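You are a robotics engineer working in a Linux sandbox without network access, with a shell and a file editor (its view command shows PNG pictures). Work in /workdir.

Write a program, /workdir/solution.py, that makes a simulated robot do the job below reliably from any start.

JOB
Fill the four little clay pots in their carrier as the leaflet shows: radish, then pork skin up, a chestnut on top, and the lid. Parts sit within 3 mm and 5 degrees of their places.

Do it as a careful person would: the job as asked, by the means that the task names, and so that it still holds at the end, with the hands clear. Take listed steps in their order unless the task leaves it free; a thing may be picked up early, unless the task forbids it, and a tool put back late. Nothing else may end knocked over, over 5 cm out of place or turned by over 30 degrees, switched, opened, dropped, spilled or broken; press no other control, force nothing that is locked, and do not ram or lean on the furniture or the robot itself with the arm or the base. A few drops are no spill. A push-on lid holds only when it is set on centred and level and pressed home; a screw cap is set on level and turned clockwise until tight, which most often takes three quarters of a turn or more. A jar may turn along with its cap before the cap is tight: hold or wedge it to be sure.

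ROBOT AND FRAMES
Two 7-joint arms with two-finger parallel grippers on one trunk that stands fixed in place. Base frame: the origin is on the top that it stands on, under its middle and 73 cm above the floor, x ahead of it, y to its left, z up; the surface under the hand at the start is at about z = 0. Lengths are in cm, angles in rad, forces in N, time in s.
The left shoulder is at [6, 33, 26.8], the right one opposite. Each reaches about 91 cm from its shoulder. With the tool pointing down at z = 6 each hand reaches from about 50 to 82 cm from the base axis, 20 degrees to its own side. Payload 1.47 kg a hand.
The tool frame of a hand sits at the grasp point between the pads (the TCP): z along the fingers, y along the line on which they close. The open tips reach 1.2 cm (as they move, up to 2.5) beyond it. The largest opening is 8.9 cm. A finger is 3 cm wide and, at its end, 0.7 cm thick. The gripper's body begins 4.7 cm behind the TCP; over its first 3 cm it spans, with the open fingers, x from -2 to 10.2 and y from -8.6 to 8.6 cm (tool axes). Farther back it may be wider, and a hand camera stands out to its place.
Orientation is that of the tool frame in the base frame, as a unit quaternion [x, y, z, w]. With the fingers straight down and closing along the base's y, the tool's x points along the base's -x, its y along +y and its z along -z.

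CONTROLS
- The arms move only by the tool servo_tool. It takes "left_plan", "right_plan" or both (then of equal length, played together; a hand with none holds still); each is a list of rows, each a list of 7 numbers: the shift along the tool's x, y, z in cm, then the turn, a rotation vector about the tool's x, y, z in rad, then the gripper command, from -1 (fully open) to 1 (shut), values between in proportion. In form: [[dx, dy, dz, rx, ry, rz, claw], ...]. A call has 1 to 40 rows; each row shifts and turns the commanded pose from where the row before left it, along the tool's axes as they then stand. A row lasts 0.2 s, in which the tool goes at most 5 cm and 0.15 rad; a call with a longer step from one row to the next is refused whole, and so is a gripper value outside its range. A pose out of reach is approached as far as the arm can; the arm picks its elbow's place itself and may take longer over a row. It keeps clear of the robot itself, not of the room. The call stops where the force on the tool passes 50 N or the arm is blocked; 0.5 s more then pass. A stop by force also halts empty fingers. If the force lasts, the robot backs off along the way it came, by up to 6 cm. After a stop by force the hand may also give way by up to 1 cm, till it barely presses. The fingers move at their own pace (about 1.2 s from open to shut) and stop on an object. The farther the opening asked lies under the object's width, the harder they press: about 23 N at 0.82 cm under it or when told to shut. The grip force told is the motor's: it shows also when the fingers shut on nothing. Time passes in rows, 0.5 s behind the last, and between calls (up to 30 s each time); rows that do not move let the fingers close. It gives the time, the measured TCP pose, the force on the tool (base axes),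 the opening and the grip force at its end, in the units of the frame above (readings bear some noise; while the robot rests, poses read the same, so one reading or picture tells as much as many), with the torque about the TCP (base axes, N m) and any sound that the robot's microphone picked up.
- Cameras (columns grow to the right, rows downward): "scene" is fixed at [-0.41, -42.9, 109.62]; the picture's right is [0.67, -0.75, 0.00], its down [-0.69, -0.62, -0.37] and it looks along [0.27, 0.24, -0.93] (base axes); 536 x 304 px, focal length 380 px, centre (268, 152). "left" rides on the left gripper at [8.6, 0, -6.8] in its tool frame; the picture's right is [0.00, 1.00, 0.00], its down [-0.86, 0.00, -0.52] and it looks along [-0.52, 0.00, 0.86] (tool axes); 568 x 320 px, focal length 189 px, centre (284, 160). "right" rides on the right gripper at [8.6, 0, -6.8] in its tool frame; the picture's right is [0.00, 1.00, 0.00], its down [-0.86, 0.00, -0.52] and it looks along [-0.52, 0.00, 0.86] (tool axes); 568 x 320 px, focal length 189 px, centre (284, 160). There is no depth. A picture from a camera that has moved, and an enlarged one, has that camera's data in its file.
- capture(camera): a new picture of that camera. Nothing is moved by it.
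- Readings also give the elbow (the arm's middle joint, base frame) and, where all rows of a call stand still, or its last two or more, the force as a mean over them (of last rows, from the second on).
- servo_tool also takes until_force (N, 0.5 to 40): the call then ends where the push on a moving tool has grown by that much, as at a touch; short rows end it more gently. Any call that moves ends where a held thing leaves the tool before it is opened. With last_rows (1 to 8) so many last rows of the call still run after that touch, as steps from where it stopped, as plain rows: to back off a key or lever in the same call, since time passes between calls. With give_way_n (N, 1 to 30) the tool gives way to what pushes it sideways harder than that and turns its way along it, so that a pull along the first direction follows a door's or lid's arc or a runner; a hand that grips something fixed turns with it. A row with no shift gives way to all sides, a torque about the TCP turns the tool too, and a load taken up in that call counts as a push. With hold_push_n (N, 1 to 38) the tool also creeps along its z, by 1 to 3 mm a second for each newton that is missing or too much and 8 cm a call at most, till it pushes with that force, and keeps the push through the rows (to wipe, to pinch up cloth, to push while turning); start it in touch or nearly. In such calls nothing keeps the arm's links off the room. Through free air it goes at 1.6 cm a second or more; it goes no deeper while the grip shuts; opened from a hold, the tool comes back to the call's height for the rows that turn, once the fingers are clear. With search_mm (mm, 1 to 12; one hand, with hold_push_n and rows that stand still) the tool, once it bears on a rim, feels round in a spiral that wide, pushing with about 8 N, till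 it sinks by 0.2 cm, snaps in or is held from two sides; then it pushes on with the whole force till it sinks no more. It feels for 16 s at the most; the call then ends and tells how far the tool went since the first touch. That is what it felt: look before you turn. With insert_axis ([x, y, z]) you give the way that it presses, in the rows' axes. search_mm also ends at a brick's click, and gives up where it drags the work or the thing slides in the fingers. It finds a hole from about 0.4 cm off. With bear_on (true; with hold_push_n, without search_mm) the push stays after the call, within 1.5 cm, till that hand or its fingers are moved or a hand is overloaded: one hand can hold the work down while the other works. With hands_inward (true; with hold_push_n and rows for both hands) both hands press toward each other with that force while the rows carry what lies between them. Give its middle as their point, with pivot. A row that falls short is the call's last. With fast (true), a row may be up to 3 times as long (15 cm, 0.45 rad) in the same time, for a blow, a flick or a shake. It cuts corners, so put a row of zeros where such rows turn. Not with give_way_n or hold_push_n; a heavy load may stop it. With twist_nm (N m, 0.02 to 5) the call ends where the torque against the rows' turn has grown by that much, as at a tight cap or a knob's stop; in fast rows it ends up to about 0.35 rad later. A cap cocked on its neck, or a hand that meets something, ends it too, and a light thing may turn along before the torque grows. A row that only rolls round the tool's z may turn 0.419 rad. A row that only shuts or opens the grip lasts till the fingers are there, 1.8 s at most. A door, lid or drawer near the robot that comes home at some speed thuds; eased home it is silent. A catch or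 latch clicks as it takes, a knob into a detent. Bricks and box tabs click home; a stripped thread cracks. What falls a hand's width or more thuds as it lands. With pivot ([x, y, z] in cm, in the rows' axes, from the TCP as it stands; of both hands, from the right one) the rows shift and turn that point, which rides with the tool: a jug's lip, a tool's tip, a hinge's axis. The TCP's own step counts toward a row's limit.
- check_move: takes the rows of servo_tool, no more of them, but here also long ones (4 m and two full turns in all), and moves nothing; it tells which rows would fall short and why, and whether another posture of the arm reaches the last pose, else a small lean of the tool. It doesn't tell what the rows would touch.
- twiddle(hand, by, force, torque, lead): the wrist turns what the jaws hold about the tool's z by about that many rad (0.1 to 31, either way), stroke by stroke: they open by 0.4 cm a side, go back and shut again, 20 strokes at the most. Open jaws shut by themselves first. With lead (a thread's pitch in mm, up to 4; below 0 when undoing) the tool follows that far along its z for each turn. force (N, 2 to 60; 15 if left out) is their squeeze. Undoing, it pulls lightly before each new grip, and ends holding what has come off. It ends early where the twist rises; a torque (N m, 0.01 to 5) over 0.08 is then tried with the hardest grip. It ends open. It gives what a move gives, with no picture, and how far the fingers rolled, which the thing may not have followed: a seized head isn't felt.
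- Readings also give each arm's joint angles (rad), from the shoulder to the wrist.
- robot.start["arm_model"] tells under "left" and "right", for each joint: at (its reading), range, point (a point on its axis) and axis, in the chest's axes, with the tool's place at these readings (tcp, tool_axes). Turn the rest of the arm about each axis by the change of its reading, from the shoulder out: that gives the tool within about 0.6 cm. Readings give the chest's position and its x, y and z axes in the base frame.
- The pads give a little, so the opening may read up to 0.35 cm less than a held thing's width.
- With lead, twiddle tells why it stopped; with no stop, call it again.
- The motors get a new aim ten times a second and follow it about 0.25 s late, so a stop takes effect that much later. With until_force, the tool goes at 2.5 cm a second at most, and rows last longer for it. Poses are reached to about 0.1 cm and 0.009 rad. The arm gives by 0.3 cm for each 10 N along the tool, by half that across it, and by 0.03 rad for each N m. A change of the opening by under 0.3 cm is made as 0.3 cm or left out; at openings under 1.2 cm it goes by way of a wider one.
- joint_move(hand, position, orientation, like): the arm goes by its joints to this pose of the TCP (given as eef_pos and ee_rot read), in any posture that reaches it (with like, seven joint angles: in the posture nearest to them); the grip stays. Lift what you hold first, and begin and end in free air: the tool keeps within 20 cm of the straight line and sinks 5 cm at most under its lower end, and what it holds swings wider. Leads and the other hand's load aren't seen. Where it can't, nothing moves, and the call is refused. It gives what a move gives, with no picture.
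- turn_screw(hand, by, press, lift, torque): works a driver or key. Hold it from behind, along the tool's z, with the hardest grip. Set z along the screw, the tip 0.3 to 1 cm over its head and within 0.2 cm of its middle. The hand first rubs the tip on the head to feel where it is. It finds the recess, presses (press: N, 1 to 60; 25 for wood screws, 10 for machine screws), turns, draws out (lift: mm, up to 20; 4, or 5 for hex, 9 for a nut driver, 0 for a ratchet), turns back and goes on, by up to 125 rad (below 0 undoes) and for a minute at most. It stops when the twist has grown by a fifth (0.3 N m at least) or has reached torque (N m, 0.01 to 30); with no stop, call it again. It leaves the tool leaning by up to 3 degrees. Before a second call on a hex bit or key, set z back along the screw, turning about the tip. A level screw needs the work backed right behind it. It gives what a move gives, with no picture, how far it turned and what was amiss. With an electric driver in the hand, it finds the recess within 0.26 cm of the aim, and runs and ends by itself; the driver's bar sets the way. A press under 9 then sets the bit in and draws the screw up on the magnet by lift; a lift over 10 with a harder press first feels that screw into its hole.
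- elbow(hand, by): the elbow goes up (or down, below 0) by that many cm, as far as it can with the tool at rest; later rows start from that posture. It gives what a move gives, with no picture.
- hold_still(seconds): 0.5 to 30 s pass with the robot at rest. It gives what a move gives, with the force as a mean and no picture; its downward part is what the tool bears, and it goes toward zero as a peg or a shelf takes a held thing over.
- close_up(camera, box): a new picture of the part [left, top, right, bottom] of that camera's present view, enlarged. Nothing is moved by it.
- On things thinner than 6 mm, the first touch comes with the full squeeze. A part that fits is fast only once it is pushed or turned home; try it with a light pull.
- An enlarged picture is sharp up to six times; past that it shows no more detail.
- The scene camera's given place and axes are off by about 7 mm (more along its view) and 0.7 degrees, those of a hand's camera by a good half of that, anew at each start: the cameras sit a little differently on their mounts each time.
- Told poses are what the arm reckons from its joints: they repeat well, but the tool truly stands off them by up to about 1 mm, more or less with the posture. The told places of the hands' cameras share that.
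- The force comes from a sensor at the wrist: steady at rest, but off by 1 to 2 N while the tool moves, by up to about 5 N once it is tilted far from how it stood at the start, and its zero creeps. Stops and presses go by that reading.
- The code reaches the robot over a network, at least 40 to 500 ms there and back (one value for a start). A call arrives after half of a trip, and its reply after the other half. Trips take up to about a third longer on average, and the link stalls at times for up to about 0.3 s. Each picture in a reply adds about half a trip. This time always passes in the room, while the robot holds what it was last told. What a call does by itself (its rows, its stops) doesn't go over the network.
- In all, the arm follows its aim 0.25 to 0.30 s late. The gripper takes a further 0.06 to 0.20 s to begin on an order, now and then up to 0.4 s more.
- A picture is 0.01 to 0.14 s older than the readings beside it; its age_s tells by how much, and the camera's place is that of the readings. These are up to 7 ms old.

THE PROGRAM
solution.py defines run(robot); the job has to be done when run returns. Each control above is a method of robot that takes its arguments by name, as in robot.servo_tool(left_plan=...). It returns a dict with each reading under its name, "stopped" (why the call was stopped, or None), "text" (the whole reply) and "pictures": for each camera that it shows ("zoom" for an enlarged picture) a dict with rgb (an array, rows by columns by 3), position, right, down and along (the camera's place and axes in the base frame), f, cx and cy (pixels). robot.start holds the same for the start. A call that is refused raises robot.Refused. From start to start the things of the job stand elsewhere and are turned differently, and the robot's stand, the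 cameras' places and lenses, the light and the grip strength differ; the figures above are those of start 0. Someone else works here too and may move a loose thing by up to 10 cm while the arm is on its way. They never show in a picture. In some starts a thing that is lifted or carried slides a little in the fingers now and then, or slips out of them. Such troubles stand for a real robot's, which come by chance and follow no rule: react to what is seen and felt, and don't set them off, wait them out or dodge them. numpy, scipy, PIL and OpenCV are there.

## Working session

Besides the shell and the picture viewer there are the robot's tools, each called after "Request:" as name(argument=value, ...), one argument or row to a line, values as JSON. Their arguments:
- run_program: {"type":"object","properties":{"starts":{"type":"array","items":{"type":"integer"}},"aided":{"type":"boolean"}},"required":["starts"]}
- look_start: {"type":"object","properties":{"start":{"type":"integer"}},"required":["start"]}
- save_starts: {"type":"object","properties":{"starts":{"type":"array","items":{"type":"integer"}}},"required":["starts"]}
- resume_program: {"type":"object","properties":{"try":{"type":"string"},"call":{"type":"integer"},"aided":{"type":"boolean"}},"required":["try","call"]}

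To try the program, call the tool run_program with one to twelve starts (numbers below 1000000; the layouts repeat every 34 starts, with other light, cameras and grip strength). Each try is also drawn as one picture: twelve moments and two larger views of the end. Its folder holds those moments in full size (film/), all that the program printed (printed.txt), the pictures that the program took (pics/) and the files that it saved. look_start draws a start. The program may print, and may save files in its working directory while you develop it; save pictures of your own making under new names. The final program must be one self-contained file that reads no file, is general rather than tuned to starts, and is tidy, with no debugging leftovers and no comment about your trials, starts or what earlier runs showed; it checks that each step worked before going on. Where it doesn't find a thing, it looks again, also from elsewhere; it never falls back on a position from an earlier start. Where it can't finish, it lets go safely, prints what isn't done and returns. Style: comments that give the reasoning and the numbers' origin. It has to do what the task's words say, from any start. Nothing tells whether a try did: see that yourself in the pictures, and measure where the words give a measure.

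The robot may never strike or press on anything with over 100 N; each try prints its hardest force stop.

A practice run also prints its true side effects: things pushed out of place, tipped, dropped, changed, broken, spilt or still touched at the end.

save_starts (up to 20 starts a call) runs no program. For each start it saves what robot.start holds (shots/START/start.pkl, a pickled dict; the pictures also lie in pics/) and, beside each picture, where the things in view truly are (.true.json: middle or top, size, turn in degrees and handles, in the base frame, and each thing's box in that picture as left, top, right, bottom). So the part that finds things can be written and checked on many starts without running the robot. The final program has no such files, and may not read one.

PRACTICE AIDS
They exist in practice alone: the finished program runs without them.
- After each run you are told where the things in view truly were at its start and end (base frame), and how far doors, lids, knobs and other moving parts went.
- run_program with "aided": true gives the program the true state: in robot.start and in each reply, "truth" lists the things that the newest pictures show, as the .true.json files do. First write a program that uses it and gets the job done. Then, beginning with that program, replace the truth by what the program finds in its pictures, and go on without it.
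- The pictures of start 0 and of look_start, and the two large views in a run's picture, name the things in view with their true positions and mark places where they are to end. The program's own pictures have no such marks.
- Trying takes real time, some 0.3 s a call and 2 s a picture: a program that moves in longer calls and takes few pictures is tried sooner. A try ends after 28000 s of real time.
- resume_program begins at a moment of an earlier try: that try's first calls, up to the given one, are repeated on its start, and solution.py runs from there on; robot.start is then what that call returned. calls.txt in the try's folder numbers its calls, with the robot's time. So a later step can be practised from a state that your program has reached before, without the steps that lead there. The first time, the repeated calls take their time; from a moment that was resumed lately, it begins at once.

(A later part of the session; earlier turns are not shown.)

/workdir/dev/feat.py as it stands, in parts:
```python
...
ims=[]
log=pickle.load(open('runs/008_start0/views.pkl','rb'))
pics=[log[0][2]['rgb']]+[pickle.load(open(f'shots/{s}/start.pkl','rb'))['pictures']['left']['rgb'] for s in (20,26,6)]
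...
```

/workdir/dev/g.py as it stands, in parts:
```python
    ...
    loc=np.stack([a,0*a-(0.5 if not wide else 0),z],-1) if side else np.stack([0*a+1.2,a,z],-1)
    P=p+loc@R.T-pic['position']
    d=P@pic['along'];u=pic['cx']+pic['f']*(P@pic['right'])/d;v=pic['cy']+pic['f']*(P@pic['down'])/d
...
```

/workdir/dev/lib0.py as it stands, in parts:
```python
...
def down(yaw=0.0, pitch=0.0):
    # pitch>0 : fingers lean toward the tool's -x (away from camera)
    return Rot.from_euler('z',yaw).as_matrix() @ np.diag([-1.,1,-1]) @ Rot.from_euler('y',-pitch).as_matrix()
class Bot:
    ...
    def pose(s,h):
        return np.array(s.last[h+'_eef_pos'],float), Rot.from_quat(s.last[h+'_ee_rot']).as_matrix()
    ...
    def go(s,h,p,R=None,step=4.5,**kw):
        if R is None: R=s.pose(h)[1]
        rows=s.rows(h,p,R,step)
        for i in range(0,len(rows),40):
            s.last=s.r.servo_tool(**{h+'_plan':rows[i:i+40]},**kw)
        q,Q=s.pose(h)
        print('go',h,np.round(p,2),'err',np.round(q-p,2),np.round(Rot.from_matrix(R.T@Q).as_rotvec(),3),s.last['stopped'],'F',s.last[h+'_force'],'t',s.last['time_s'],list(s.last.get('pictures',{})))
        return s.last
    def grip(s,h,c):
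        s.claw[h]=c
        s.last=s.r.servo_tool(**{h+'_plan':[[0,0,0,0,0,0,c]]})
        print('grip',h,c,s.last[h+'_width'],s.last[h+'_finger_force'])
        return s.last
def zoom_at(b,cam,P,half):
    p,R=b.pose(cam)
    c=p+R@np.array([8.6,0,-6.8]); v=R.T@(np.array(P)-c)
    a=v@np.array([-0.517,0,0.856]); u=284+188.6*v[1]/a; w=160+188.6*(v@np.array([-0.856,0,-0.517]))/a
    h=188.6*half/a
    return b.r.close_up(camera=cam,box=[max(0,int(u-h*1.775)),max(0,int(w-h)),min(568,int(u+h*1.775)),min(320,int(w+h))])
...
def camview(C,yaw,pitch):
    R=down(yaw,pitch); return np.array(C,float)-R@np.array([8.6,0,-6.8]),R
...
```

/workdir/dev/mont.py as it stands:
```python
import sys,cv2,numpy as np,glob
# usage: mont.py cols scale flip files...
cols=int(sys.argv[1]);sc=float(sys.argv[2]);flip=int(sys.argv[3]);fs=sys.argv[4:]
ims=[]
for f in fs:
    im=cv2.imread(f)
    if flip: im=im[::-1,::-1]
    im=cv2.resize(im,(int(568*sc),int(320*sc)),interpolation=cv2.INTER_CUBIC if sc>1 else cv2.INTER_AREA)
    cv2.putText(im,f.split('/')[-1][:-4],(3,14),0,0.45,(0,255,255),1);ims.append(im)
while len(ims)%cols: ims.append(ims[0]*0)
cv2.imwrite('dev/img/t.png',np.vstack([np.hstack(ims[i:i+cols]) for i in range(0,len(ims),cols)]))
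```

View /workdir/dev/img/t.png

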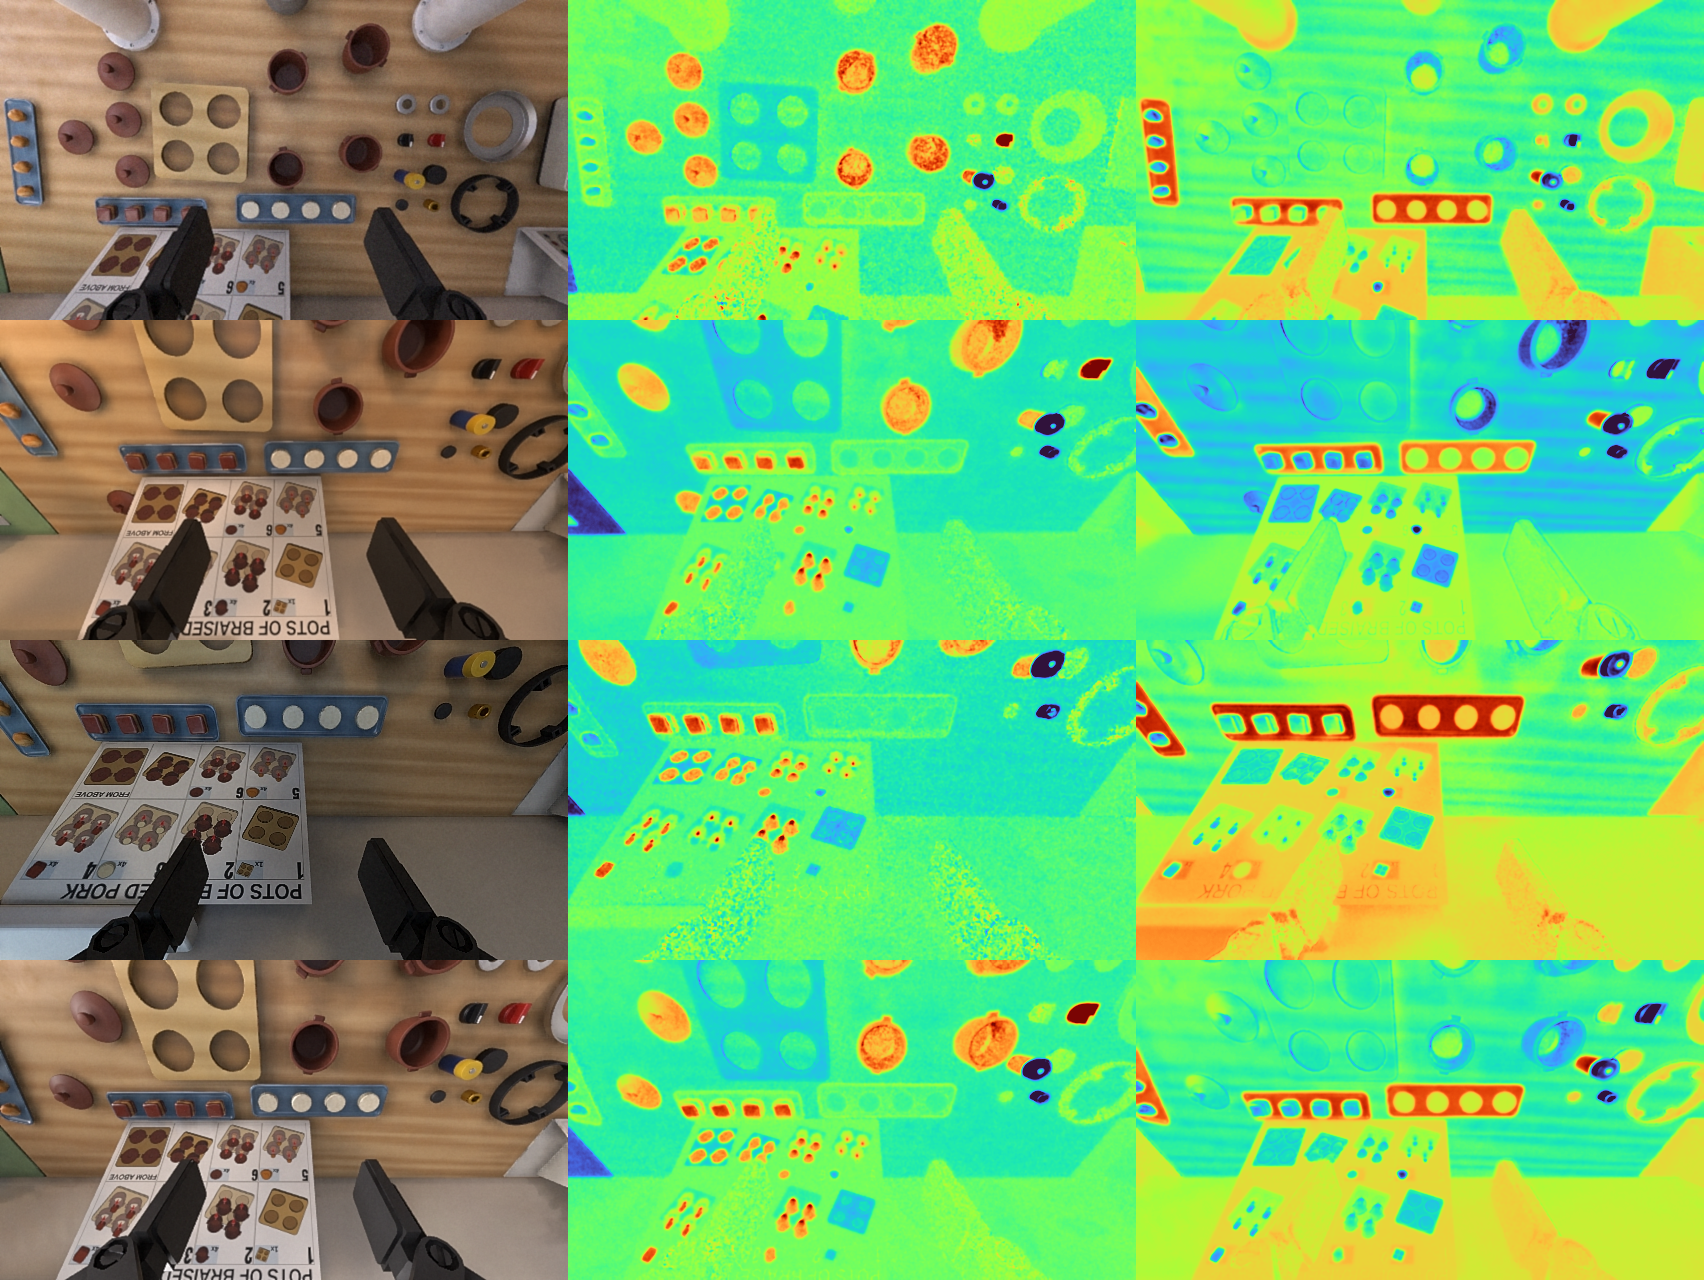

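```bash
cd /workdir; cat > dev/vis0.py <<'E'
import numpy as np, cv2, pickle
from scipy.spatial.transform import Rotation as Rot
from scipy.optimize import least_squares
from scipy.ndimage import gaussian_filter1d
def rotv(v): return Rot.from_rotvec(v).as_matrix()
def rz(a): return rotv([0,0,a])
class View:
    def __init__(s,pic,mount):
        s.rgb=pic['rgb']; s.f=pic['f']; s.c=np.array([pic['cx'],pic['cy']])-0.5; s.mount=mount
        s.C0=np.array(pic['position'],float); A=np.stack([pic['right'],pic['down'],pic['along']],1)
        u,_,vt=np.linalg.svd(A); s.A0=u@vt
        s.log=np.log(s.rgb.astype('f4')+6); s.lum=np.log(s.rgb.astype('f4')@np.float32([.3,.59,.11])+6)
        s.red=s.log[...,0]+s.log[...,2]-2*s.log[...,1]; s.blue=s.log[...,2]-s.log[...,0]
    def cam(s,m=None):
        m=s.mount if m is None else m
        return s.C0+s.A0@m[:3], s.A0@rotv(m[3:6])
    def project(s,P,m=None):
        C,A=s.cam(m); q=(P-C)@A
        return s.c+s.f*q[...,:2]/np.maximum(q[...,2:],1e-3)
def sample(img,uv):
    return cv2.remap(img,uv[...,0].astype('f4'),uv[...,1].astype('f4'),cv2.INTER_LINEAR,borderMode=cv2.BORDER_REPLICATE)
def edges(img,uv,n,reach,sign,sig=1.0):
    t=np.arange(-np.ceil(reach)-3,np.ceil(reach)+3.01,0.5); tg=n[:,::-1]*[1,-1]
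    prof=np.mean([sample(img,uv[:,None]+k*tg[:,None]+t[None,:,None]*n[:,None]) for k in (-2,-1,0,1,2)],0)
    g=gaussian_filter1d(prof,2*sig,axis=1,order=1,mode='nearest')*2
    g=np.abs(g) if sign==0 else g*sign
    k=np.argmax(np.where(np.abs(t)<=reach,g,-9),1); i=np.arange(len(k))
    a,b,c=g[i,k-1],g[i,k],g[i,k+1]
    ok=(b>=a)&(b>=c)&(b>0.01)&(uv>4).all(1)&(uv<np.array(img.shape[::-1])-5).all(1)
    return t[k]+0.25*(a-c)/np.minimum(a-2*b+c,-1e-9),b,ok
def ring(r,z,n=48,c=(0,0)):
    a=np.arange(n)*2*np.pi/n; return np.stack([c[0]+r*np.cos(a),c[1]+r*np.sin(a),z+0*a],1)
def normals(uv,closed=True):
    d=np.roll(uv,-1,0)-np.roll(uv,1,0) if closed else np.gradient(uv,axis=0)
    n=d[:,::-1]*[1,-1]; n/=np.linalg.norm(n,axis=1,keepdims=True)
    return n*np.sign(np.sum(n*(uv-uv.mean(0)))) if closed else n
E
cat > dev/cal0.py <<'E'
import sys; sys.path.insert(0,'dev')
from vis0 import *
log=pickle.load(open('runs/008_start0/views.pkl','rb'))
M={}
for hand in ['left','right']:
    m=np.zeros(6)
    vs=[View(p,m) for h,n,p,t in log if h==hand and n=='carrier']
    x=np.r_[np.zeros(6),30.2,-19.1,np.radians(-93),5.0,3.5,10.6]
    def pts(x):
        L=[ring(x[10],2,48,(a*x[9],b*x[9])) for a in (1,-1) for b in (1,-1)]
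        s=np.linspace(-8,8,24)
        L+=[np.stack([s*0+x[11],s,s*0+2],1)@rz(k*np.pi/2).T for k in range(4)]
        return [l@rz(x[8]).T+[x[6],x[7],0] for l in L]
    for reach in [14,8,4,2.5,2.5]:
        obs=[]
        for v in vs:
            for j,P in enumerate(pts(x)):
                uv=v.project(P,x[:6])
                if j<4: n=normals(uv); sg=1
                else:
                    n=normals(uv,False); n*=np.sign(n[0]@(uv[0]-v.project(np.array([x[6],x[7],2]),x[:6]))); sg=-1
                o,b,ok=edges(v.lum if reach<10 else -cv2.GaussianBlur(v.red,(0,0),2),uv,n,reach,sg)
                obs.append((v,j,uv+o[:,None]*n,n,ok))
        def res(x,sep=False):
            L=pts(x); r=[(np.sum((v.project(L[j],x[:6])-t)*n,1))[ok] for v,j,t,n,ok in obs]
            return r if sep else np.concatenate(r)
        x=least_squares(res,x,loss='cauchy',f_scale=reach/6).x
    r=res(x); print(hand,x[:3].round(3),np.degrees(x[3:6]).round(3),x[6:8].round(3),np.degrees(x[8]).round(2),x[9:].round(3),len(r),np.median(abs(r)))
    print(np.array([np.median(a) if len(a) else 9 for a in res(x,True)]).reshape(-1,8).round(2))
    M[hand]=x[:6]
pickle.dump(M,open('dev/mount0.pkl','wb'))
E
python3 dev/cal0.py
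```

```text
left [-0.302 -0.299  0.531] [ 0.221 -0.133  0.166] [ 30.115 -19.175] -93.47 [ 5.188  3.685 10.571] 851 0.13658007392979057
[[ 0.01 -0.13  0.05 -0.1  -0.16 -0.06 -0.21  0.03]
 [ 0.   -0.01  0.06  0.02  0.11 -0.02 -0.02  0.09]
 [ 0.05  0.1   0.03  0.03 -0.24  0.19  0.11 -0.04]]
right [-0.146 -0.188  1.047] [ 0.247  0.221 -0.559] [ 30.226 -19.123] -92.24 [ 5.147  3.672 10.475] 836 0.13136057469058926
[[ 0.04 -0.    0.05  0.04 -0.22 -0.04 -0.12 -0.  ]
 [ 0.04  0.03 -0.01  0.02 -0.05  0.2   0.   -0.14]
 [ 0.04  0.03 -0.06 -0.05 -0.02  0.23  0.12  0.16]]
```

```bash
cd /workdir; cat >> dev/vis0.py <<'E'
def revolve(prof,n=48): return np.vstack([ring(r,z,n) for r,z in prof])
def silhouette(v,P,n=64,m=None):
    """indices a,b and weights of n points evenly spread round the outline of the convex body P"""
    uv=v.project(P,m); h=cv2.convexHull(uv.astype('f4'),returnPoints=False)[:,0]
    a,b=h,np.roll(h,-1); d=uv[b]-uv[a]; L=np.linalg.norm(d,axis=1); S=np.r_[0,np.cumsum(L)]
    s=(np.arange(n)+.5)*S[-1]/n; k=np.searchsorted(S,s)-1; w=((s-S[k])/L[k])[:,None]
    N=d[k][:,::-1]*[1,-1]/L[k][:,None]; q=uv[a[k]]+w*d[k]
    N*=np.sign(np.sum(N*(q-q.mean(0))))
    return a[k],b[k],w,q,N
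E
cat > dev/cal1.py <<'E'
import sys; sys.path.insert(0,'dev')
from vis0 import *
log=pickle.load(open('runs/008_start0/views.pkl','rb'))
lids=np.array([[27.1,-36.8],[16.8,-37.2],[39.1,-36.1]]); rad=np.array([[48,13.3],[48,6.1],[48,-1.1],[48,-8.3]])
names='cx cy cyaw pitch hole_r half lid_r lid_z rad_r rad_z0 rad_z1'.split()
x=np.r_[np.zeros(12),30.2,-19.1,np.radians(-93),5.2,3.7,10.6,4.0,0.8,2.1,0.6,1.85,lids.ravel(),rad.ravel()]; x0=x.copy()
vs=[(h,n,View(p,None)) for h,n,p,t in log]
def M(x,h): return x[:6] if h=='left' else x[6:12]
def shapes(x):
    g=x[12:]
    L=[ring(g[4],2,48,(a*g[3],b*g[3])) for a in (1,-1) for b in (1,-1)]
    s=np.linspace(-8,8,24)
    L+=[np.stack([s*0+g[5],s,s*0+2],1)@rz(k*np.pi/2).T for k in range(4)]
    L=[l@rz(g[2]).T+[g[0],g[1],0] for l in L]
    L+=[ring(g[6],g[7],64,c) for c in g[11:17].reshape(3,2)]
    L+=[revolve([(g[8],g[9]),(g[8],g[10])])+[*c,0] for c in g[17:25].reshape(4,2)]
    return L
for reach in [0.9,0.5,0.3,0.15,0.15]:
    obs=[];L=shapes(x)
    for h,name,v in vs:
        m=M(x,h);C,A=v.cam(m)
        for j,P in enumerate(L):
            c=P.mean(0); d=c-C; depth=d@A[:,2]; uc=v.project(c,m)
            if depth<3 or not (0<uc[0]<568 and 0<uc[1]<320) or -d[2]/np.linalg.norm(d)<0.6: continue
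            if (d@A[:,1])/depth>0.2 : continue
            px=max(2,reach*v.f/depth)
            if j<8:
                if C[2]<20: continue
                uv=v.project(P,m); a=b=np.arange(len(P)); w=np.zeros((len(P),1))
                if j<4: n=normals(uv); sg=1
                else: n=normals(uv,False); n*=np.sign(n[0]@(uv[0]-v.project(np.array([x[12],x[13],2]),m))); sg=-1
                img=v.lum if reach<.8 else -cv2.GaussianBlur(v.red,(0,0),2)
            else:
                a,b,w,uv,n=silhouette(v,P,48,m)
                img,sg=(v.lum,1) if j<11 else (v.log[...,0].copy(),-1)
                if j<11 and reach>.2: img,sg=cv2.GaussianBlur(v.red,(0,0),1),-1
            o,s,ok=edges(img,uv,n,px,sg)
            obs.append((h,v,j,a[ok],b[ok],w[ok],(uv+o[:,None]*n)[ok],n[ok]))
    def res(x,sep=False):
        L=shapes(x); r=[np.sum((v.project(L[j][a]*(1-w)+L[j][b]*w,M(x,h))-t)*n,1) for h,v,j,a,b,w,t,n in obs]
        pri=np.r_[(x[23:]-x0[23:]),x[12:14]-x0[12:14]]*10
        return r if sep else np.concatenate(r+[pri])
    x=least_squares(res,x,loss='cauchy',f_scale=max(.4,reach*3)).x
    r=res(x); print(len(r),np.median(abs(r)))
for h in ('left','right'): print(h,M(x,h)[:3].round(3),np.degrees(M(x,h)[3:]).round(3))
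print(dict(zip(names,x[12:23].round(3).tolist())),np.degrees(x[14]),(x[23:]-x0[23:]).round(2))
pickle.dump({h:M(x,h) for h in ('left','right')},open('dev/mount0.pkl','wb'))
E
time python3 dev/cal1.py
cat > dev/prof.py <<'E'
import sys; sys.path.insert(0,'dev')
from vis0 import *
log=pickle.load(open('runs/008_start0/views.pkl','rb'));M=pickle.load(open('dev/mount0.pkl','rb'))
def plane(v,O,e1,e2,W,H,S,z0=0):
    a,b=np.meshgrid((np.arange(int(W*S))-W*S/2)/S,H-np.arange(int(H*S))/S+z0)
    P=np.array(O)+a[...,None]*e1+b[...,None]*e2
    im=sample(v.rgb[...,::-1].copy(),v.project(P)); im=(255*(im/255.)**0.65).astype('u1')
    for k in np.arange(-10,10,0.5):
        x=int(W*S/2+k*S);y=int((H+z0-k)*S); c=(0,255,255) if k==0 else (0,255,0); st=4 if k%1==0 else 10
        if 0<=x<im.shape[1]: im[::st,x]=c
        if 0<=y<im.shape[0]: im[y,::st]=c
    return im
def side(i,O,W,H,S):
    h,n,p,t=log[i]; v=View(p,M[h]); d=np.array(O)-v.cam()[0]; e1=np.array([d[1],-d[0],0]);e1/=np.linalg.norm(e1)
    print(n,'elev',np.degrees(np.arctan2(-d[2],np.hypot(*d[:2]))))
    return plane(v,O,e1,np.array([0,0,1.]),W,H,S,-1)
def top(i,O,W,S,yaw=0):
    h,n,p,t=log[i]; v=View(p,M[h]); print(v.cam()[0])
    return plane(v,O,rz(yaw)[:,0],rz(yaw)[:,1],W,W,S,-W/2)
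if __name__=='__main__':
  idx=lambda name:[i for i,l in enumerate(log) if l[1]==name]
  a=np.hstack([side(idx('pot')[3],[37.3,.1,0],10,10,60),top(idx('pot')[0],[37.3,.1,6.1],10,60,np.radians(10)),top(idx('pot')[0],[37.3,.1,.6],10,60,np.radians(10))])
  b=np.hstack([side(idx('lid')[2],[39.1,-36.1,0],10,6,60),side(idx('pork')[3],[49,-35.8,0],10,6,60),side(idx('radish')[1],[48,-8.3,0],10,6,60)])
  cv2.imwrite('dev/img/t.png',np.vstack([a,b]))
E
python3 dev/prof.py
```

```text
5760 0.5845560649939395
5634 0.2751153158434466
5643 0.2630250059398712
5607 0.2646371425816716
5613 0.26597162739192554
left [-0.391 -0.259  0.536] [ 0.222  0.123 -0.454]
right [-0.081 -0.199  0.828] [ 0.129 -0.014  0.039]
{'cx': 30.185, 'cy': -19.141, 'cyaw': -1.62, 'pitch': 5.189, 'hole_r': 3.688, 'half': 10.566, 'lid_r': 4.061, 'lid_z': 0.827, 'rad_r': 2.109, 'rad_z0': 0.75, 'rad_z1': 1.879} -92.84326097246647 [ 0.01 -0.09 -0.02 -0.03 -0.02 -0.08 -0.06  0.02 -0.08  0.02 -0.05  0.01
 -0.03  0.02]
pot elev 21.250839612295394
[37.65725365  0.13642575 23.36498106]
[37.65725365  0.13642575 23.36498106]
lid elev 22.057292493702388
pork elev 17.32871416753091
radish elev 22.384658294314335
real	0m9.726s
user	0m13.094s
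sys	0m0.293s
```

View /workdir/dev/img/t.png

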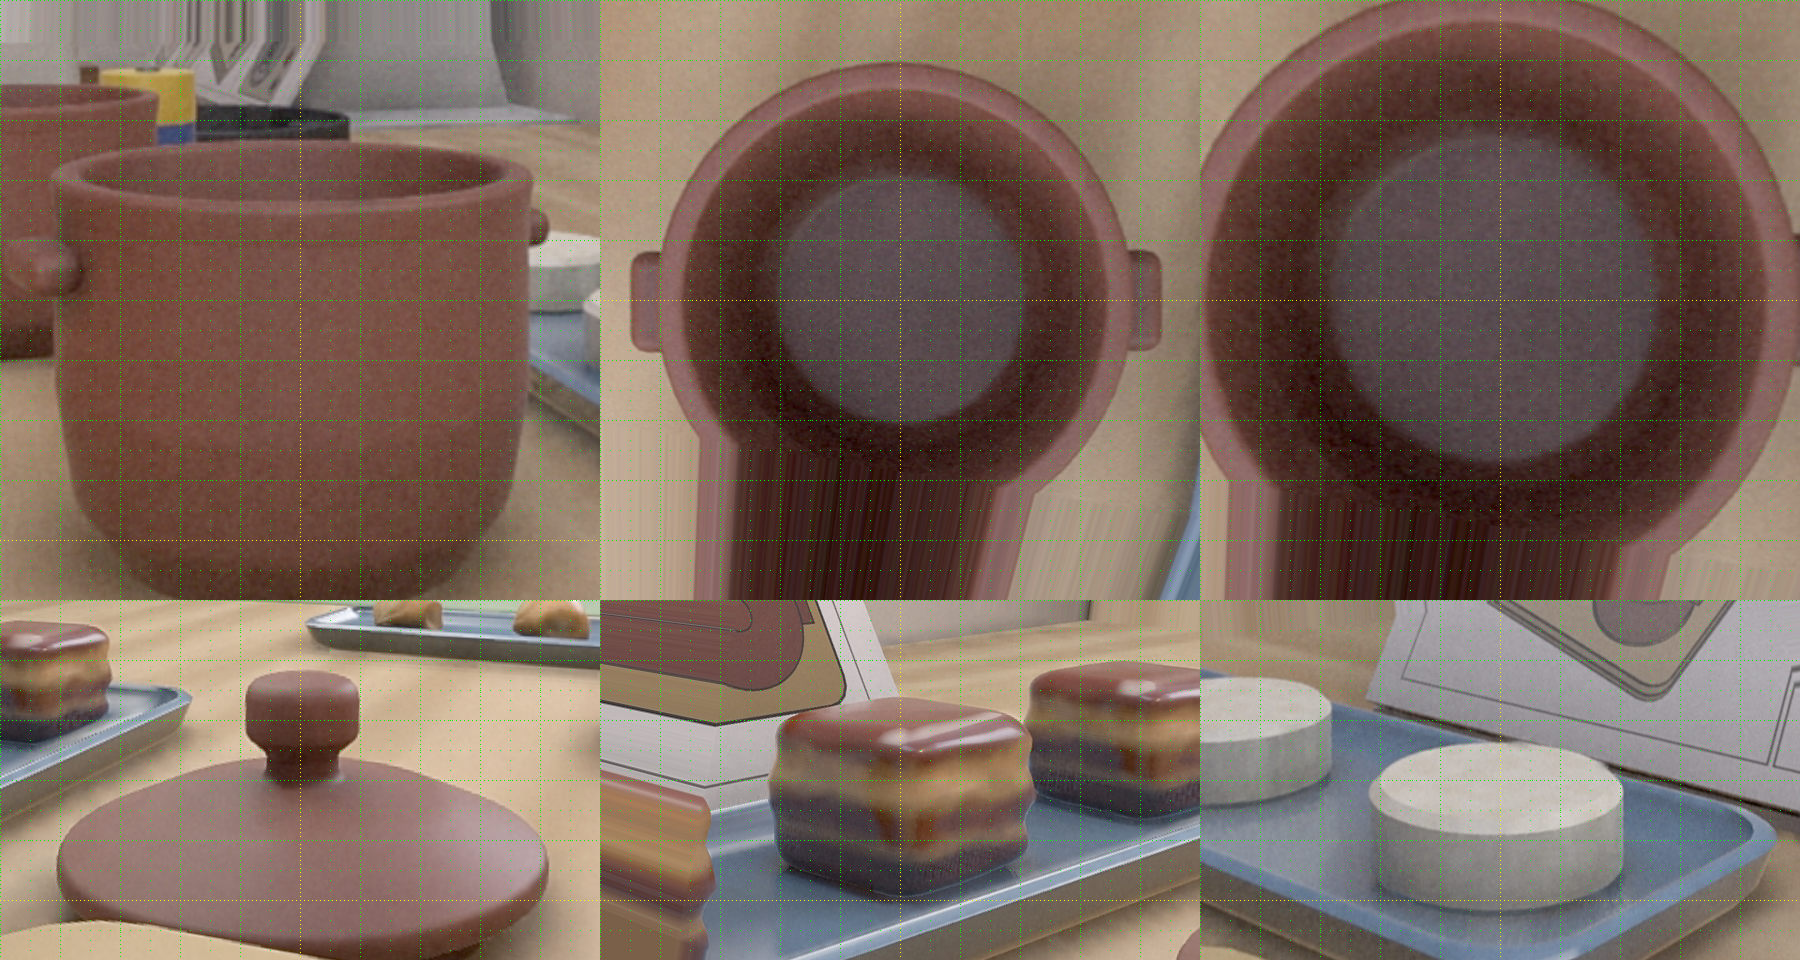

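```bash
cd /workdir; cat >> dev/lib0.py <<'E'
def width(b,h,w): return b.grip(h,float(np.clip(1-w/4.45,-1,1)))
def touch(b,h,dist,step=0.1,F=3,tag=''):
    n=int(round(dist/step)); z0=b.pose(h)[0][2]
    for i in range(0,n,40):
        b.last=b.r.servo_tool(**{h+'_plan':[[0,0,step,0,0,0,b.claw[h]]]*min(40,n-i)},until_force=F)
        if b.last['stopped']: break
    print('touch',tag,b.last[h+'_eef_pos'],b.last[h+'_force'],b.last[h+'_width'],b.last['stopped'],b.last['time_s'])
def quiet(b,h,p,R=None,step=4.5):
    import io,contextlib
    with contextlib.redirect_stdout(io.StringIO()): b.go(h,p,R,step)
E
cat dev/lib0.py > solution.py; cat >> solution.py <<'E'
def run(robot):
    b=Bot(robot); pi=np.pi; h='left'; R=down(pi/2)
    quiet(b,h,[27,10,20],R)
    for i in range(3):
        b.last=robot.servo_tool(left_plan=[[0,0,0,0,0,0,-1]]); print(b.last['left_eef_pos'],b.last['left_ee_rot'])
    for i in range(3):
        b.go(h,[27,10,20],R)
    quiet(b,h,[30,-20,12],R); width(b,h,0); quiet(b,h,[30.2,-19.1,5.2],R); touch(b,h,1.5,tag='carrier top')
    quiet(b,h,[30.2,-19.1,6],R); quiet(b,h,[35.1,-14.2,6],R); quiet(b,h,[35.1,-14.2,4.2],R); touch(b,h,2.5,tag='recess')
    quiet(b,h,[35.1,-14.2,12],R); quiet(b,h,[27,8,12],R)
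    for w in [0,4.2,7.9]:
        width(b,h,w); quiet(b,h,[27,8,3.0],R); touch(b,h,2.4,tag='table'); quiet(b,h,[27,8,4],R)
    quiet(b,h,[27,8,12],R); quiet(b,h,[37.3,0.1,12],R)
    for w in [0,3.4,3.9,4.2,4.6]:
        width(b,h,w); quiet(b,h,[37.3,0.1,9],R); b.go(h,[37.3,0.1,9],R); touch(b,h,7.8,0.15,tag='pot'); quiet(b,h,[37.3,0.1,10],R,1)
E
```

```text
(no output)
```

Request:
run_program(
  starts=[0],
  aided=true,
)

```text
start 0: the program ran to its end; ended at 96 s after 56 calls; force stops 0; side effects: none; picture: runs/009_start0/film.png
truly, at the start (base frame, cm): bamboo carrier middle [30.2, -19.1, 1.0], turned -93.0 degrees; little clay pot middle [18.1, 0.3, 3.1], turned -44.0 degrees; radish round middle [48.0, 13.3, 1.3], turned -90.0 degrees; braised pork square middle [49.0, -22.6, 1.8], turned -86.0 degrees; glazed chestnut middle [26.3, -60.3, 1.4], turned -95.0 degrees; little clay lid middle [27.1, -36.8, 1.9], turned -88.0 degrees; little clay pot middle [13.6, 15.4, 3.1], turned 54.0 degrees; radish round middle [48.0, 6.1, 1.3], turned -90.0 degrees; braised pork square middle [49.0, -29.2, 1.8], turned -96.0 degrees; glazed chestnut middle [32.2, -60.9, 1.4], turned -45.0 degrees; little clay lid middle [16.8, -37.2, 1.9], turned -93.0 degrees; little clay pot middle [37.3, 0.1, 3.1], turned 10.0 degrees; radish round middle [48.0, -1.1, 1.3], turned -90.0 degrees; braised pork square middle [49.0, -35.8, 1.8], turned -88.0 degrees; glazed chestnut middle [38.2, -61.3, 1.4], turned 5.0 degrees; little clay lid middle [39.1, -36.1, 1.9], turned -89.0 degrees
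truly, at the end (base frame, cm): bamboo carrier middle [30.2, -19.1, 1.0], turned -93.0 degrees; little clay pot middle [18.1, 0.3, 3.1], turned -44.0 degrees; radish round middle [48.0, 13.3, 1.3], turned -90.0 degrees; braised pork square middle [49.0, -22.6, 1.8], turned -86.0 degrees; glazed chestnut middle [26.3, -60.3, 1.4], turned -95.0 degrees; little clay lid middle [27.1, -36.8, 1.9], turned -88.0 degrees; little clay pot middle [13.6, 15.4, 3.1], turned 54.0 degrees; radish round middle [48.0, 6.1, 1.3], turned -90.0 degrees; braised pork square middle [49.0, -29.2, 1.8], turned -96.0 degrees; glazed chestnut middle [32.2, -60.9, 1.4], turned -45.0 degrees; little clay lid middle [16.8, -37.2, 1.9], turned -93.0 degrees; little clay pot middle [37.3, 0.1, 3.1], turned 10.0 degrees; radish round middle [48.0, -1.1, 1.3], turned -90.0 degrees; braised pork square middle [49.0, -35.8, 1.8], turned -88.0 degrees; glazed chestnut middle [38.2, -61.3, 1.4], turned 5.0 degrees; little clay lid middle [39.1, -36.1, 1.9], turned -89.0 degrees
.45] [0.1, 0.3, 0.1] 0.0 stopped in row 8 (left hand): the force on the tool changed by as much as was asked; the commanded pose now lies on the row's line, as far along as the tool got 28.6
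grip left 0.0561797752808989 4.16 0.1
touch table [26.99, 8.01, 2.39] [0.4, 0.7, 0.3] 4.16 stopped in row 8 (left hand): the force on the tool changed by as much as was asked; the commanded pose now lies on the row's line, as far along as the tool got 34.1
grip left -0.7752808988764046 7.97 0.1
touch table [27.04, 7.99, 1.58] [-0.1, 0.4, 1.0] 7.97 stopped in row 16 (left hand): the force on the tool changed by as much as was asked; the commanded pose now lies on the row's line, as far along as the tool got 40.9
grip left 1.0 0.0 16.2
go left [37.3  0.1  9. ] err [-0.1   0.01 -0.05] [-0.001  0.001  0.003] None F [0.2, 0.4, 0.2] t 47.7 []
touch pot [37.28, 0.17, 3.04] [0.3, 0.4, 0.6] 0.0 stopped in row 40 (left hand): the force on the tool changed by as much as was asked; the commanded pose now lies on the row's line, as far along as the tool got 56.6
grip left 0.2359550561797753 3.39 0.1
go left [37.3  0.1  9. ] err [ 0.02  0.04 -0.09] [0.003 0.003 0.003] None F [0.3, 0.2, 0.5] t 61.7 []
touch pot [37.32, 0.07, 4.52] [-0.2, 0.3, 0.7] 3.36 stopped in row 33 (left hand): the force on the tool changed by as much as was asked; the commanded pose now lies on the row's line, as far along as the tool got 68.8
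grip left 0.12359550561797761 3.87 0.1
go left [37.3  0.1  9. ] err [ 0.05 -0.03  0.08] [ 0.     0.    -0.006] None F [0.4, 0.2, 0.3] t 73.3 []
touch pot [37.32, 0.04, 4.61] [0.1, 0.4, 1.1] 3.87 stopped in row 32 (left hand): the force on the tool changed by as much as was asked; the commanded pose now lies on the row's line, as far along as the tool got 80.2
grip left 0.0561797752808989 4.19 0.0
go left [37.3  0.1  9. ] err [-0.04  0.02  0.02] [ 0.001  0.001 -0.006] None F [0.3, 0.1, 0.3] t 85.1 []
touch pot [37.38, 0.15, 7.82] [-0.2, 0.2, 1.0] 4.19 stopped in row 11 (left hand): the force on the tool changed by as much as was asked; the commanded pose now lies on the row's line, as far along as the tool got 87.9
grip left -0.033707865168539186 4.61 0.1
go left [37.3  0.1  9. ] err [ 0.05 -0.05  0.03] [-0.001 -0.004  0.003] None F [0.7, 0.3, 0.3] t 92.2 []
touch pot [37.31, 0.06, 7.81] [0.5, 0.4, 0.7] 4.61 stopped in row 10 (left hand): the force on the tool changed by as much as was asked; the commanded pose now lies on the row's line, as far along as the tool got 94.8
```

```bash
cd /workdir; head -20 runs/009_start0/printed.txt
```

```text
[27.01, 10.01, 19.96] [-0.706, 0.708, -0.001, 0.001]
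[27.01, 10.01, 19.96] [-0.706, 0.708, -0.001, 0.001]
[27.01, 10.01, 19.96] [-0.706, 0.708, -0.001, 0.001]
go left [27 10 20] err [ 0.01  0.01 -0.04] [ 0.003 -0.     0.003] None F [0.1, 0.2, -0.2] t 6.3 []
go left [27 10 20] err [ 0.   -0.01  0.08] [-0.003  0.006 -0.006] None F [0.3, 0.0, 0.0] t 7.2 []
go left [27 10 20] err [-0.01 -0.03 -0.03] [-0.004 -0.007 -0.006] None F [0.2, 0.4, 0.3] t 8.0 []
grip left 1.0 0.0 18.5
touch carrier top [30.22, -19.12, 4.44] [0.2, 0.6, 0.7] 0.0 stopped in row 11 (left hand): the force on the tool changed by as much as was asked; the commanded pose now lies on the row's line, as far along as the tool got 15.8
touch recess [35.13, -14.17, 3.44] [0.5, 0.5, 0.7] 0.0 stopped in row 11 (left hand): the force on the tool changed by as much as was asked; the commanded pose now lies on the row's line, as far along as the tool got 21.2
grip left 1.0 0.0 18.9
touch table [27.04, 7.95, 2.45] [0.1, 0.3, 0.1] 0.0 stopped in row 8 (left hand): the force on the tool changed by as much as was asked; the commanded pose now lies on the row's line, as far along as the tool got 28.6
grip left 0.0561797752808989 4.16 0.1
touch table [26.99, 8.01, 2.39] [0.4, 0.7, 0.3] 4.16 stopped in row 8 (left hand): the force on the tool changed by as much as was asked; the commanded pose now lies on the row's line, as far along as the tool got 34.1
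grip left -0.7752808988764046 7.97 0.1
touch table [27.04, 7.99, 1.58] [-0.1, 0.4, 1.0] 7.97 stopped in row 16 (left hand): the force on the tool changed by as much as was asked; the commanded pose now lies on the row's line, as far along as the tool got 40.9
grip left 1.0 0.0 16.2
go left [37.3  0.1  9. ] err [-0.1   0.01 -0.05] [-0.001  0.001  0.003] None F [0.2, 0.4, 0.2] t 47.7 []
touch pot [37.28, 0.17, 3.04] [0.3, 0.4, 0.6] 0.0 stopped in row 40 (left hand): the force on the tool changed by as much as was asked; the commanded pose now lies on the row's line, as far along as the tool got 56.6
grip left 0.2359550561797753 3.39 0.1
go left [37.3  0.1  9. ] err [ 0.02  0.04 -0.09] [0.003 0.003 0.003] None F [0.3, 0.2, 0.5] t 61.7 []
```

```bash
cd /workdir; python3 - <<'E'
import pickle
log=pickle.load(open('runs/008_start0/views.pkl','rb'))
for i in (0,8,9,14): print(log[i][1],[(t['name'][:8],t['centre'][:2],'box' in t) for t in log[i][3]])
E
cat >> dev/lib0.py <<'E'
def tell(b,h,name,P,half=5):
    r=zoom_at(b,h,P,half)
    print('TRUE',[(t['name'][-6:],t['centre'],t['yaw'],t['tilt']) for t in r['truth'] if np.hypot(t['centre'][0]-P[0],t['centre'][1]-P[1])<3])
    return r
E
cat dev/lib0.py > solution.py; cat >> solution.py <<'E'
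def run(robot):
    b=Bot(robot); pi=np.pi; h='left'; R=down(pi/2)
    quiet(b,h,[27,10,20],R)
    out=[]
    for d in [0.05]*6+[1,-1]*5:
        b.last=robot.servo_tool(left_plan=[[0,d,0,0,0,0,-1]]); out.append(b.last['left_eef_pos']+b.last['left_ee_rot'])
    print(np.array(out))
    cy=np.radians(-92.84); c=np.array([30.19,-19.14])
    seats=[c+Rot.from_euler('z',cy).as_matrix()[:2,:2]@np.array(s)*5.2 for s in [(1,1),(1,-1),(-1,1),(-1,-1)]]
    Rs=down(cy+pi)
    for (x,y,a),s in zip([(37.3,.1,10),(18.1,.3,136),(34,15.7,47),(13.6,15.4,54)],seats):
        R=down(np.radians(a)); quiet(b,h,[x,y,13],R); width(b,h,8.9); quiet(b,h,[x,y,9],R); quiet(b,h,[x,y,5.6],R,1); b.grip(h,1)
        quiet(b,h,[x,y,14],R,2); tell(b,h,'pot',[x,y,11],6); quiet(b,h,[*s,14],Rs); quiet(b,h,[*s,7.3],Rs,2); touch(b,h,1.5,tag='seat'); width(b,h,8.6)
        quiet(b,h,[*s,14],Rs,1.5); tell(b,h,'pot',[*s,4],6)
    for y,s in zip([13.3,6.1,-1.1],seats):
        R=down(pi/2); quiet(b,h,[48,y,12],R); width(b,h,5.2); quiet(b,h,[48,y,3.6],R,2); 
        for w in [4.2,3.9,0]: width(b,h,w)
        quiet(b,h,[48,y,13],R,2); tell(b,h,'rad',[48,y,10],4); print(b.last['left_width']); quiet(b,h,[*s,13],R); b.go(h,[*s,9.5],R,2)
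        touch(b,h,0.5 if y>10 else 4.2,tag='radish in'); tell(b,h,'rad',[*s,6],5); width(b,h,4.6); quiet(b,h,[*s,13],R,1)
        quiet(b,h,*camview([s[0],s[1]-2,22],pi/2,-0.2)); tell(b,h,'rad',[*s,4],5)
E
```

```text
wide [('bamboo c', [30.2, -19.1], False), ('little c', [18.1, 0.3], False), ('radish r', [48.0, 13.3], False), ('braised ', [49.0, -22.6], False), ('glazed c', [26.3, -60.3], False), ('little c', [27.1, -36.8], False), ('little c', [13.6, 15.4], False), ('radish r', [48.0, 6.1], False), ('braised ', [49.0, -29.2], False), ('glazed c', [32.2, -60.9], False), ('little c', [16.8, -37.2], False), ('little c', [37.3, 0.1], False), ('radish r', [48.0, -1.1], False), ('braised ', [49.0, -35.8], False), ('glazed c', [38.2, -61.3], False), ('little c', [39.1, -36.1], False)]
pot [('bamboo c', [30.2, -19.1], False), ('little c', [18.1, 0.3], False), ('radish r', [48.0, 13.3], False), ('braised ', [49.0, -22.6], False), ('glazed c', [26.3, -60.3], False), ('little c', [27.1, -36.8], False), ('little c', [13.6, 15.4], False), ('radish r', [48.0, 6.1], False), ('braised ', [49.0, -29.2], False), ('glazed c', [32.2, -60.9], False), ('little c', [16.8, -37.2], False), ('little c', [37.3, 0.1], False), ('radish r', [48.0, -1.1], False), ('braised ', [49.0, -35.8], False), ('glazed c', [38.2, -61.3], False), ('little c', [39.1, -36.1], False)]
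pot [('bamboo c', [30.2, -19.1], False), ('little c', [18.1, 0.3], False), ('radish r', [48.0, 13.3], False), ('braised ', [49.0, -22.6], False), ('glazed c', [26.3, -60.3], False), ('little c', [27.1, -36.8], False), ('little c', [13.6, 15.4], False), ('radish r', [48.0, 6.1], False), ('braised ', [49.0, -29.2], False), ('glazed c', [32.2, -60.9], False), ('little c', [16.8, -37.2], False), ('little c', [37.3, 0.1], False), ('radish r', [48.0, -1.1], False), ('braised ', [49.0, -35.8], False), ('glazed c', [38.2, -61.3], False), ('little c', [39.1, -36.1], False)]
wide [('bamboo c', [30.2, -19.1], False), ('little c', [18.1, 0.3], False), ('radish r', [48.0, 13.3], False), ('braised ', [49.0, -22.6], False), ('glazed c', [26.3, -60.3], False), ('little c', [27.1, -36.8], False), ('little c', [13.6, 15.4], False), ('radish r', [48.0, 6.1], False), ('braised ', [49.0, -29.2], False), ('glazed c', [32.2, -60.9], False), ('little c', [16.8, -37.2], False), ('little c', [37.3, 0.1], False), ('radish r', [48.0, -1.1], False), ('braised ', [49.0, -35.8], False), ('glazed c', [38.2, -61.3], False), ('little c', [39.1, -36.1], False)]
```

Request:
run_program(
  starts=[0],
  aided=true,
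)

```text
start 0: the program ran to its end; ended at 161 s after 118 calls; force stops 0; side effects: lp radish2 is still touched; lp pot3 is still touched; picture: runs/010_start0/film.png
truly, at the start (base frame, cm): bamboo carrier middle [30.2, -19.1, 1.0], turned -93.0 degrees; little clay pot middle [18.1, 0.3, 3.1], turned -44.0 degrees; radish round middle [48.0, 13.3, 1.3], turned -90.0 degrees; braised pork square middle [49.0, -22.6, 1.8], turned -86.0 degrees; glazed chestnut middle [26.3, -60.3, 1.4], turned -95.0 degrees; little clay lid middle [27.1, -36.8, 1.9], turned -88.0 degrees; little clay pot middle [13.6, 15.4, 3.1], turned 54.0 degrees; radish round middle [48.0, 6.1, 1.3], turned -90.0 degrees; braised pork square middle [49.0, -29.2, 1.8], turned -96.0 degrees; glazed chestnut middle [32.2, -60.9, 1.4], turned -45.0 degrees; little clay lid middle [16.8, -37.2, 1.9], turned -93.0 degrees; little clay pot middle [37.3, 0.1, 3.1], turned 10.0 degrees; radish round middle [48.0, -1.1, 1.3], turned -90.0 degrees; braised pork square middle [49.0, -35.8, 1.8], turned -88.0 degrees; glazed chestnut middle [38.2, -61.3, 1.4], turned 5.0 degrees; little clay lid middle [39.1, -36.1, 1.9], turned -89.0 degrees
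truly, at the end (base frame, cm): bamboo carrier middle [30.2, -19.1, 1.0], turned -93.0 degrees; little clay pot middle [24.6, 3.1, 3.9], turned -63.0 degrees; radish round middle [35.2, -24.7, 2.4], turned -97.0 degrees; braised pork square middle [49.0, -22.6, 1.8], turned -86.0 degrees; glazed chestnut middle [26.3, -60.3, 1.4], turned -95.0 degrees; little clay lid middle [27.1, -36.8, 1.9], turned -88.0 degrees; little clay pot middle [25.2, -13.6, 4.1], turned 87.0 degrees; radish round middle [24.8, -24.1, 1.8], turned -90.0 degrees; braised pork square middle [49.0, -29.2, 1.8], turned -96.0 degrees; glazed chestnut middle [32.2, -60.9, 1.4], turned -45.0 degrees; little clay lid middle [16.8, -37.2, 1.9], turned -93.0 degrees; little clay pot middle [35.2, -24.6, 4.1], turned 87.0 degrees; radish round middle [35.8, -9.6, 11.3], turned -90.0 degrees; braised pork square middle [49.0, -35.8, 1.8], turned -88.0 degrees; glazed chestnut middle [38.2, -61.3, 1.4], turned 5.0 degrees; little clay lid middle [39.1, -36.1, 1.9], turned -89.0 degrees
left -0.9325842696629212 8.58 0.0
TRUE []
grip left -1.0 8.83 0.1
grip left 1 7.87 22.4
TRUE []
touch seat [35.62, -14.11, 6.74] [0.6, 0.0, -1.6] 7.87 stopped in row 10 (left hand): the force on the tool changed by as much as was asked; the commanded pose now lies on the row's line, as far along as the tool got 72.8
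grip left -0.9325842696629212 8.58 0.1
TRUE []
grip left -1.0 8.83 0.1
grip left 1 7.87 22.6
TRUE [('ay pot', [13.7, 15.5, 11.5], 54.0, 0)]
touch seat [25.23, -13.74, 6.65] [0.2, 0.3, -1.3] 7.87 stopped in row 9 (left hand): the force on the tool changed by as much as was asked; the commanded pose now lies on the row's line, as far along as the tool got 91.5
grip left -0.9325842696629212 8.58 0.0
TRUE [('ay pot', [25.2, -13.6, 4.1], 87.0, 0)]
grip left -0.1685393258426966 5.15 0.1
grip left 0.0561797752808989 4.19 0.8
grip left 0.12359550561797761 4.19 6.2
grip left 1.0 4.19 21.0
TRUE [(' round', [48.0, 13.3, 10.7], -90.0, 1)]
4.19
go left [ 35.13 -24.59   9.5 ] err [-0.02 -0.02 -0.03] [-0.001  0.001 -0.003] None F [0.6, 0.0, 0.1] t 108.3 []
touch radish in [35.09, -24.63, 8.99] [0.9, 0.2, 0.1] 4.16 None 109.9
TRUE [(' round', [35.1, -24.7, 6.7], -95.0, 1), ('ay pot', [35.2, -24.6, 4.1], 87.0, 0)]
grip left -0.033707865168539186 4.54 0.1
TRUE [(' round', [35.2, -24.7, 2.4], -97.0, 0), ('ay pot', [35.2, -24.6, 4.1], 87.0, 0)]
grip left -0.1685393258426966 5.15 0.0
grip left 0.0561797752808989 4.19 1.0
grip left 0.12359550561797761 4.19 5.1
grip left 1.0 4.19 21.1
TRUE [(' round', [48.0, 6.0, 10.5], -90.0, 0)]
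4.19
go left [ 24.74 -24.08   9.5 ] err [ 0.    0.01 -0.03] [-0.006  0.    -0.   ] None F [0.5, 0.0, -0.5] t 127.2 []
touch radish in [24.74, -24.07, 5.33] [0.3, 0.2, 0.1] 4.19 None 136.9
TRUE [(' round', [24.8, -24.1, 2.9], -90.0, 0)]
grip left -0.033707865168539186 4.54 0.1
TRUE [(' round', [24.8, -24.1, 1.8], -90.0, 0)]
grip left -0.1685393258426966 5.15 0.1
grip left 0.0561797752808989 4.19 0.4
grip left 0.12359550561797761 4.19 5.5
grip left 1.0 4.19 21.4
TRUE [(' round', [48.1, -1.2, 10.7], -90.0, 0)]
4.19
go left [ 35.64 -14.2    9.5 ] err [-0.08 -0.06 -0.12] [-0.001 -0.001 -0.   ] None F [0.4, 0.1, 0.0] t 153.9 []
touch radish in [35.61, -14.26, 8.72] [1.3, 0.3, 0.4] 4.19 stopped in row 11 (left hand): the force on the tool changed by as much as was asked; the commanded pose now lies on the row's line, as far along as the tool got 156.7
TRUE [(' round', [35.6, -14.3, 6.3], -90.0, 0)]
grip left -0.033707865168539186 4.42 0.0
TRUE []
```

```bash
cd /workdir; sed 's/stopped in row \([0-9]*\).*tool got/STOP\1/' runs/010_start0/printed.txt | head -42;  python3 dev/mont.py 5 0.68 1 $(ls runs/010_start0/pics/*.png | tail -n +4)
```

```text
[[ 2.700e+01  1.002e+01  1.995e+01 -7.050e-01  7.090e-01 -1.000e-03
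   1.000e-03]
 [ 2.686e+01  1.000e+01  1.995e+01 -7.050e-01  7.090e-01 -1.000e-03
   1.000e-03]
 [ 2.687e+01  1.001e+01  1.994e+01 -7.050e-01  7.090e-01 -1.000e-03
   1.000e-03]
 [ 2.687e+01  1.001e+01  1.994e+01 -7.050e-01  7.090e-01 -1.000e-03
   1.000e-03]
 [ 2.673e+01  1.002e+01  1.996e+01 -7.050e-01  7.090e-01 -1.000e-03
   1.000e-03]
 [ 2.674e+01  1.001e+01  1.996e+01 -7.050e-01  7.090e-01 -1.000e-03
   1.000e-03]
 [ 2.570e+01  1.002e+01  1.997e+01 -7.050e-01  7.090e-01 -1.000e-03
   1.000e-03]
 [ 2.671e+01  9.990e+00  1.996e+01  7.080e-01 -7.070e-01  0.000e+00
  -1.000e-03]
 [ 2.575e+01  1.000e+01  1.993e+01  7.080e-01 -7.070e-01  1.000e-03
  -1.000e-03]
 [ 2.672e+01  9.950e+00  1.994e+01  7.080e-01 -7.070e-01  0.000e+00
  -1.000e-03]
 [ 2.570e+01  1.000e+01  1.992e+01  7.080e-01 -7.070e-01  1.000e-03
  -1.000e-03]
 [ 2.667e+01  1.001e+01  1.996e+01  7.080e-01 -7.070e-01  0.000e+00
  -1.000e-03]
 [ 2.576e+01  1.000e+01  1.997e+01  7.080e-01 -7.070e-01  1.000e-03
  -1.000e-03]
 [ 2.670e+01  1.000e+01  1.995e+01  7.080e-01 -7.070e-01  0.000e+00
  -1.000e-03]
 [ 2.573e+01  1.001e+01  1.995e+01  7.080e-01 -7.070e-01  1.000e-03
  -1.000e-03]
 [ 2.668e+01  9.970e+00  1.994e+01  7.080e-01 -7.070e-01  0.000e+00
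  -1.000e-03]]
grip left -1.0 8.9 0.0
grip left 1 7.87 22.3
TRUE [('ay pot', [37.3, 0.2, 11.6], 11.0, 0)]
touch seat [35.15, -24.6, 6.62] [0.0, 0.1, -1.3] 7.87 STOP11 32.8
grip left -0.9325842696629212 8.58 0.1
TRUE [('ay pot', [35.2, -24.6, 4.1], 87.0, 0)]
grip left -1.0 8.83 0.0
grip left 1 7.87 22.9
TRUE []
touch seat [24.74, -24.03, 5.71] [0.3, 0.5, 0.5] 0.0 None 52.6
```

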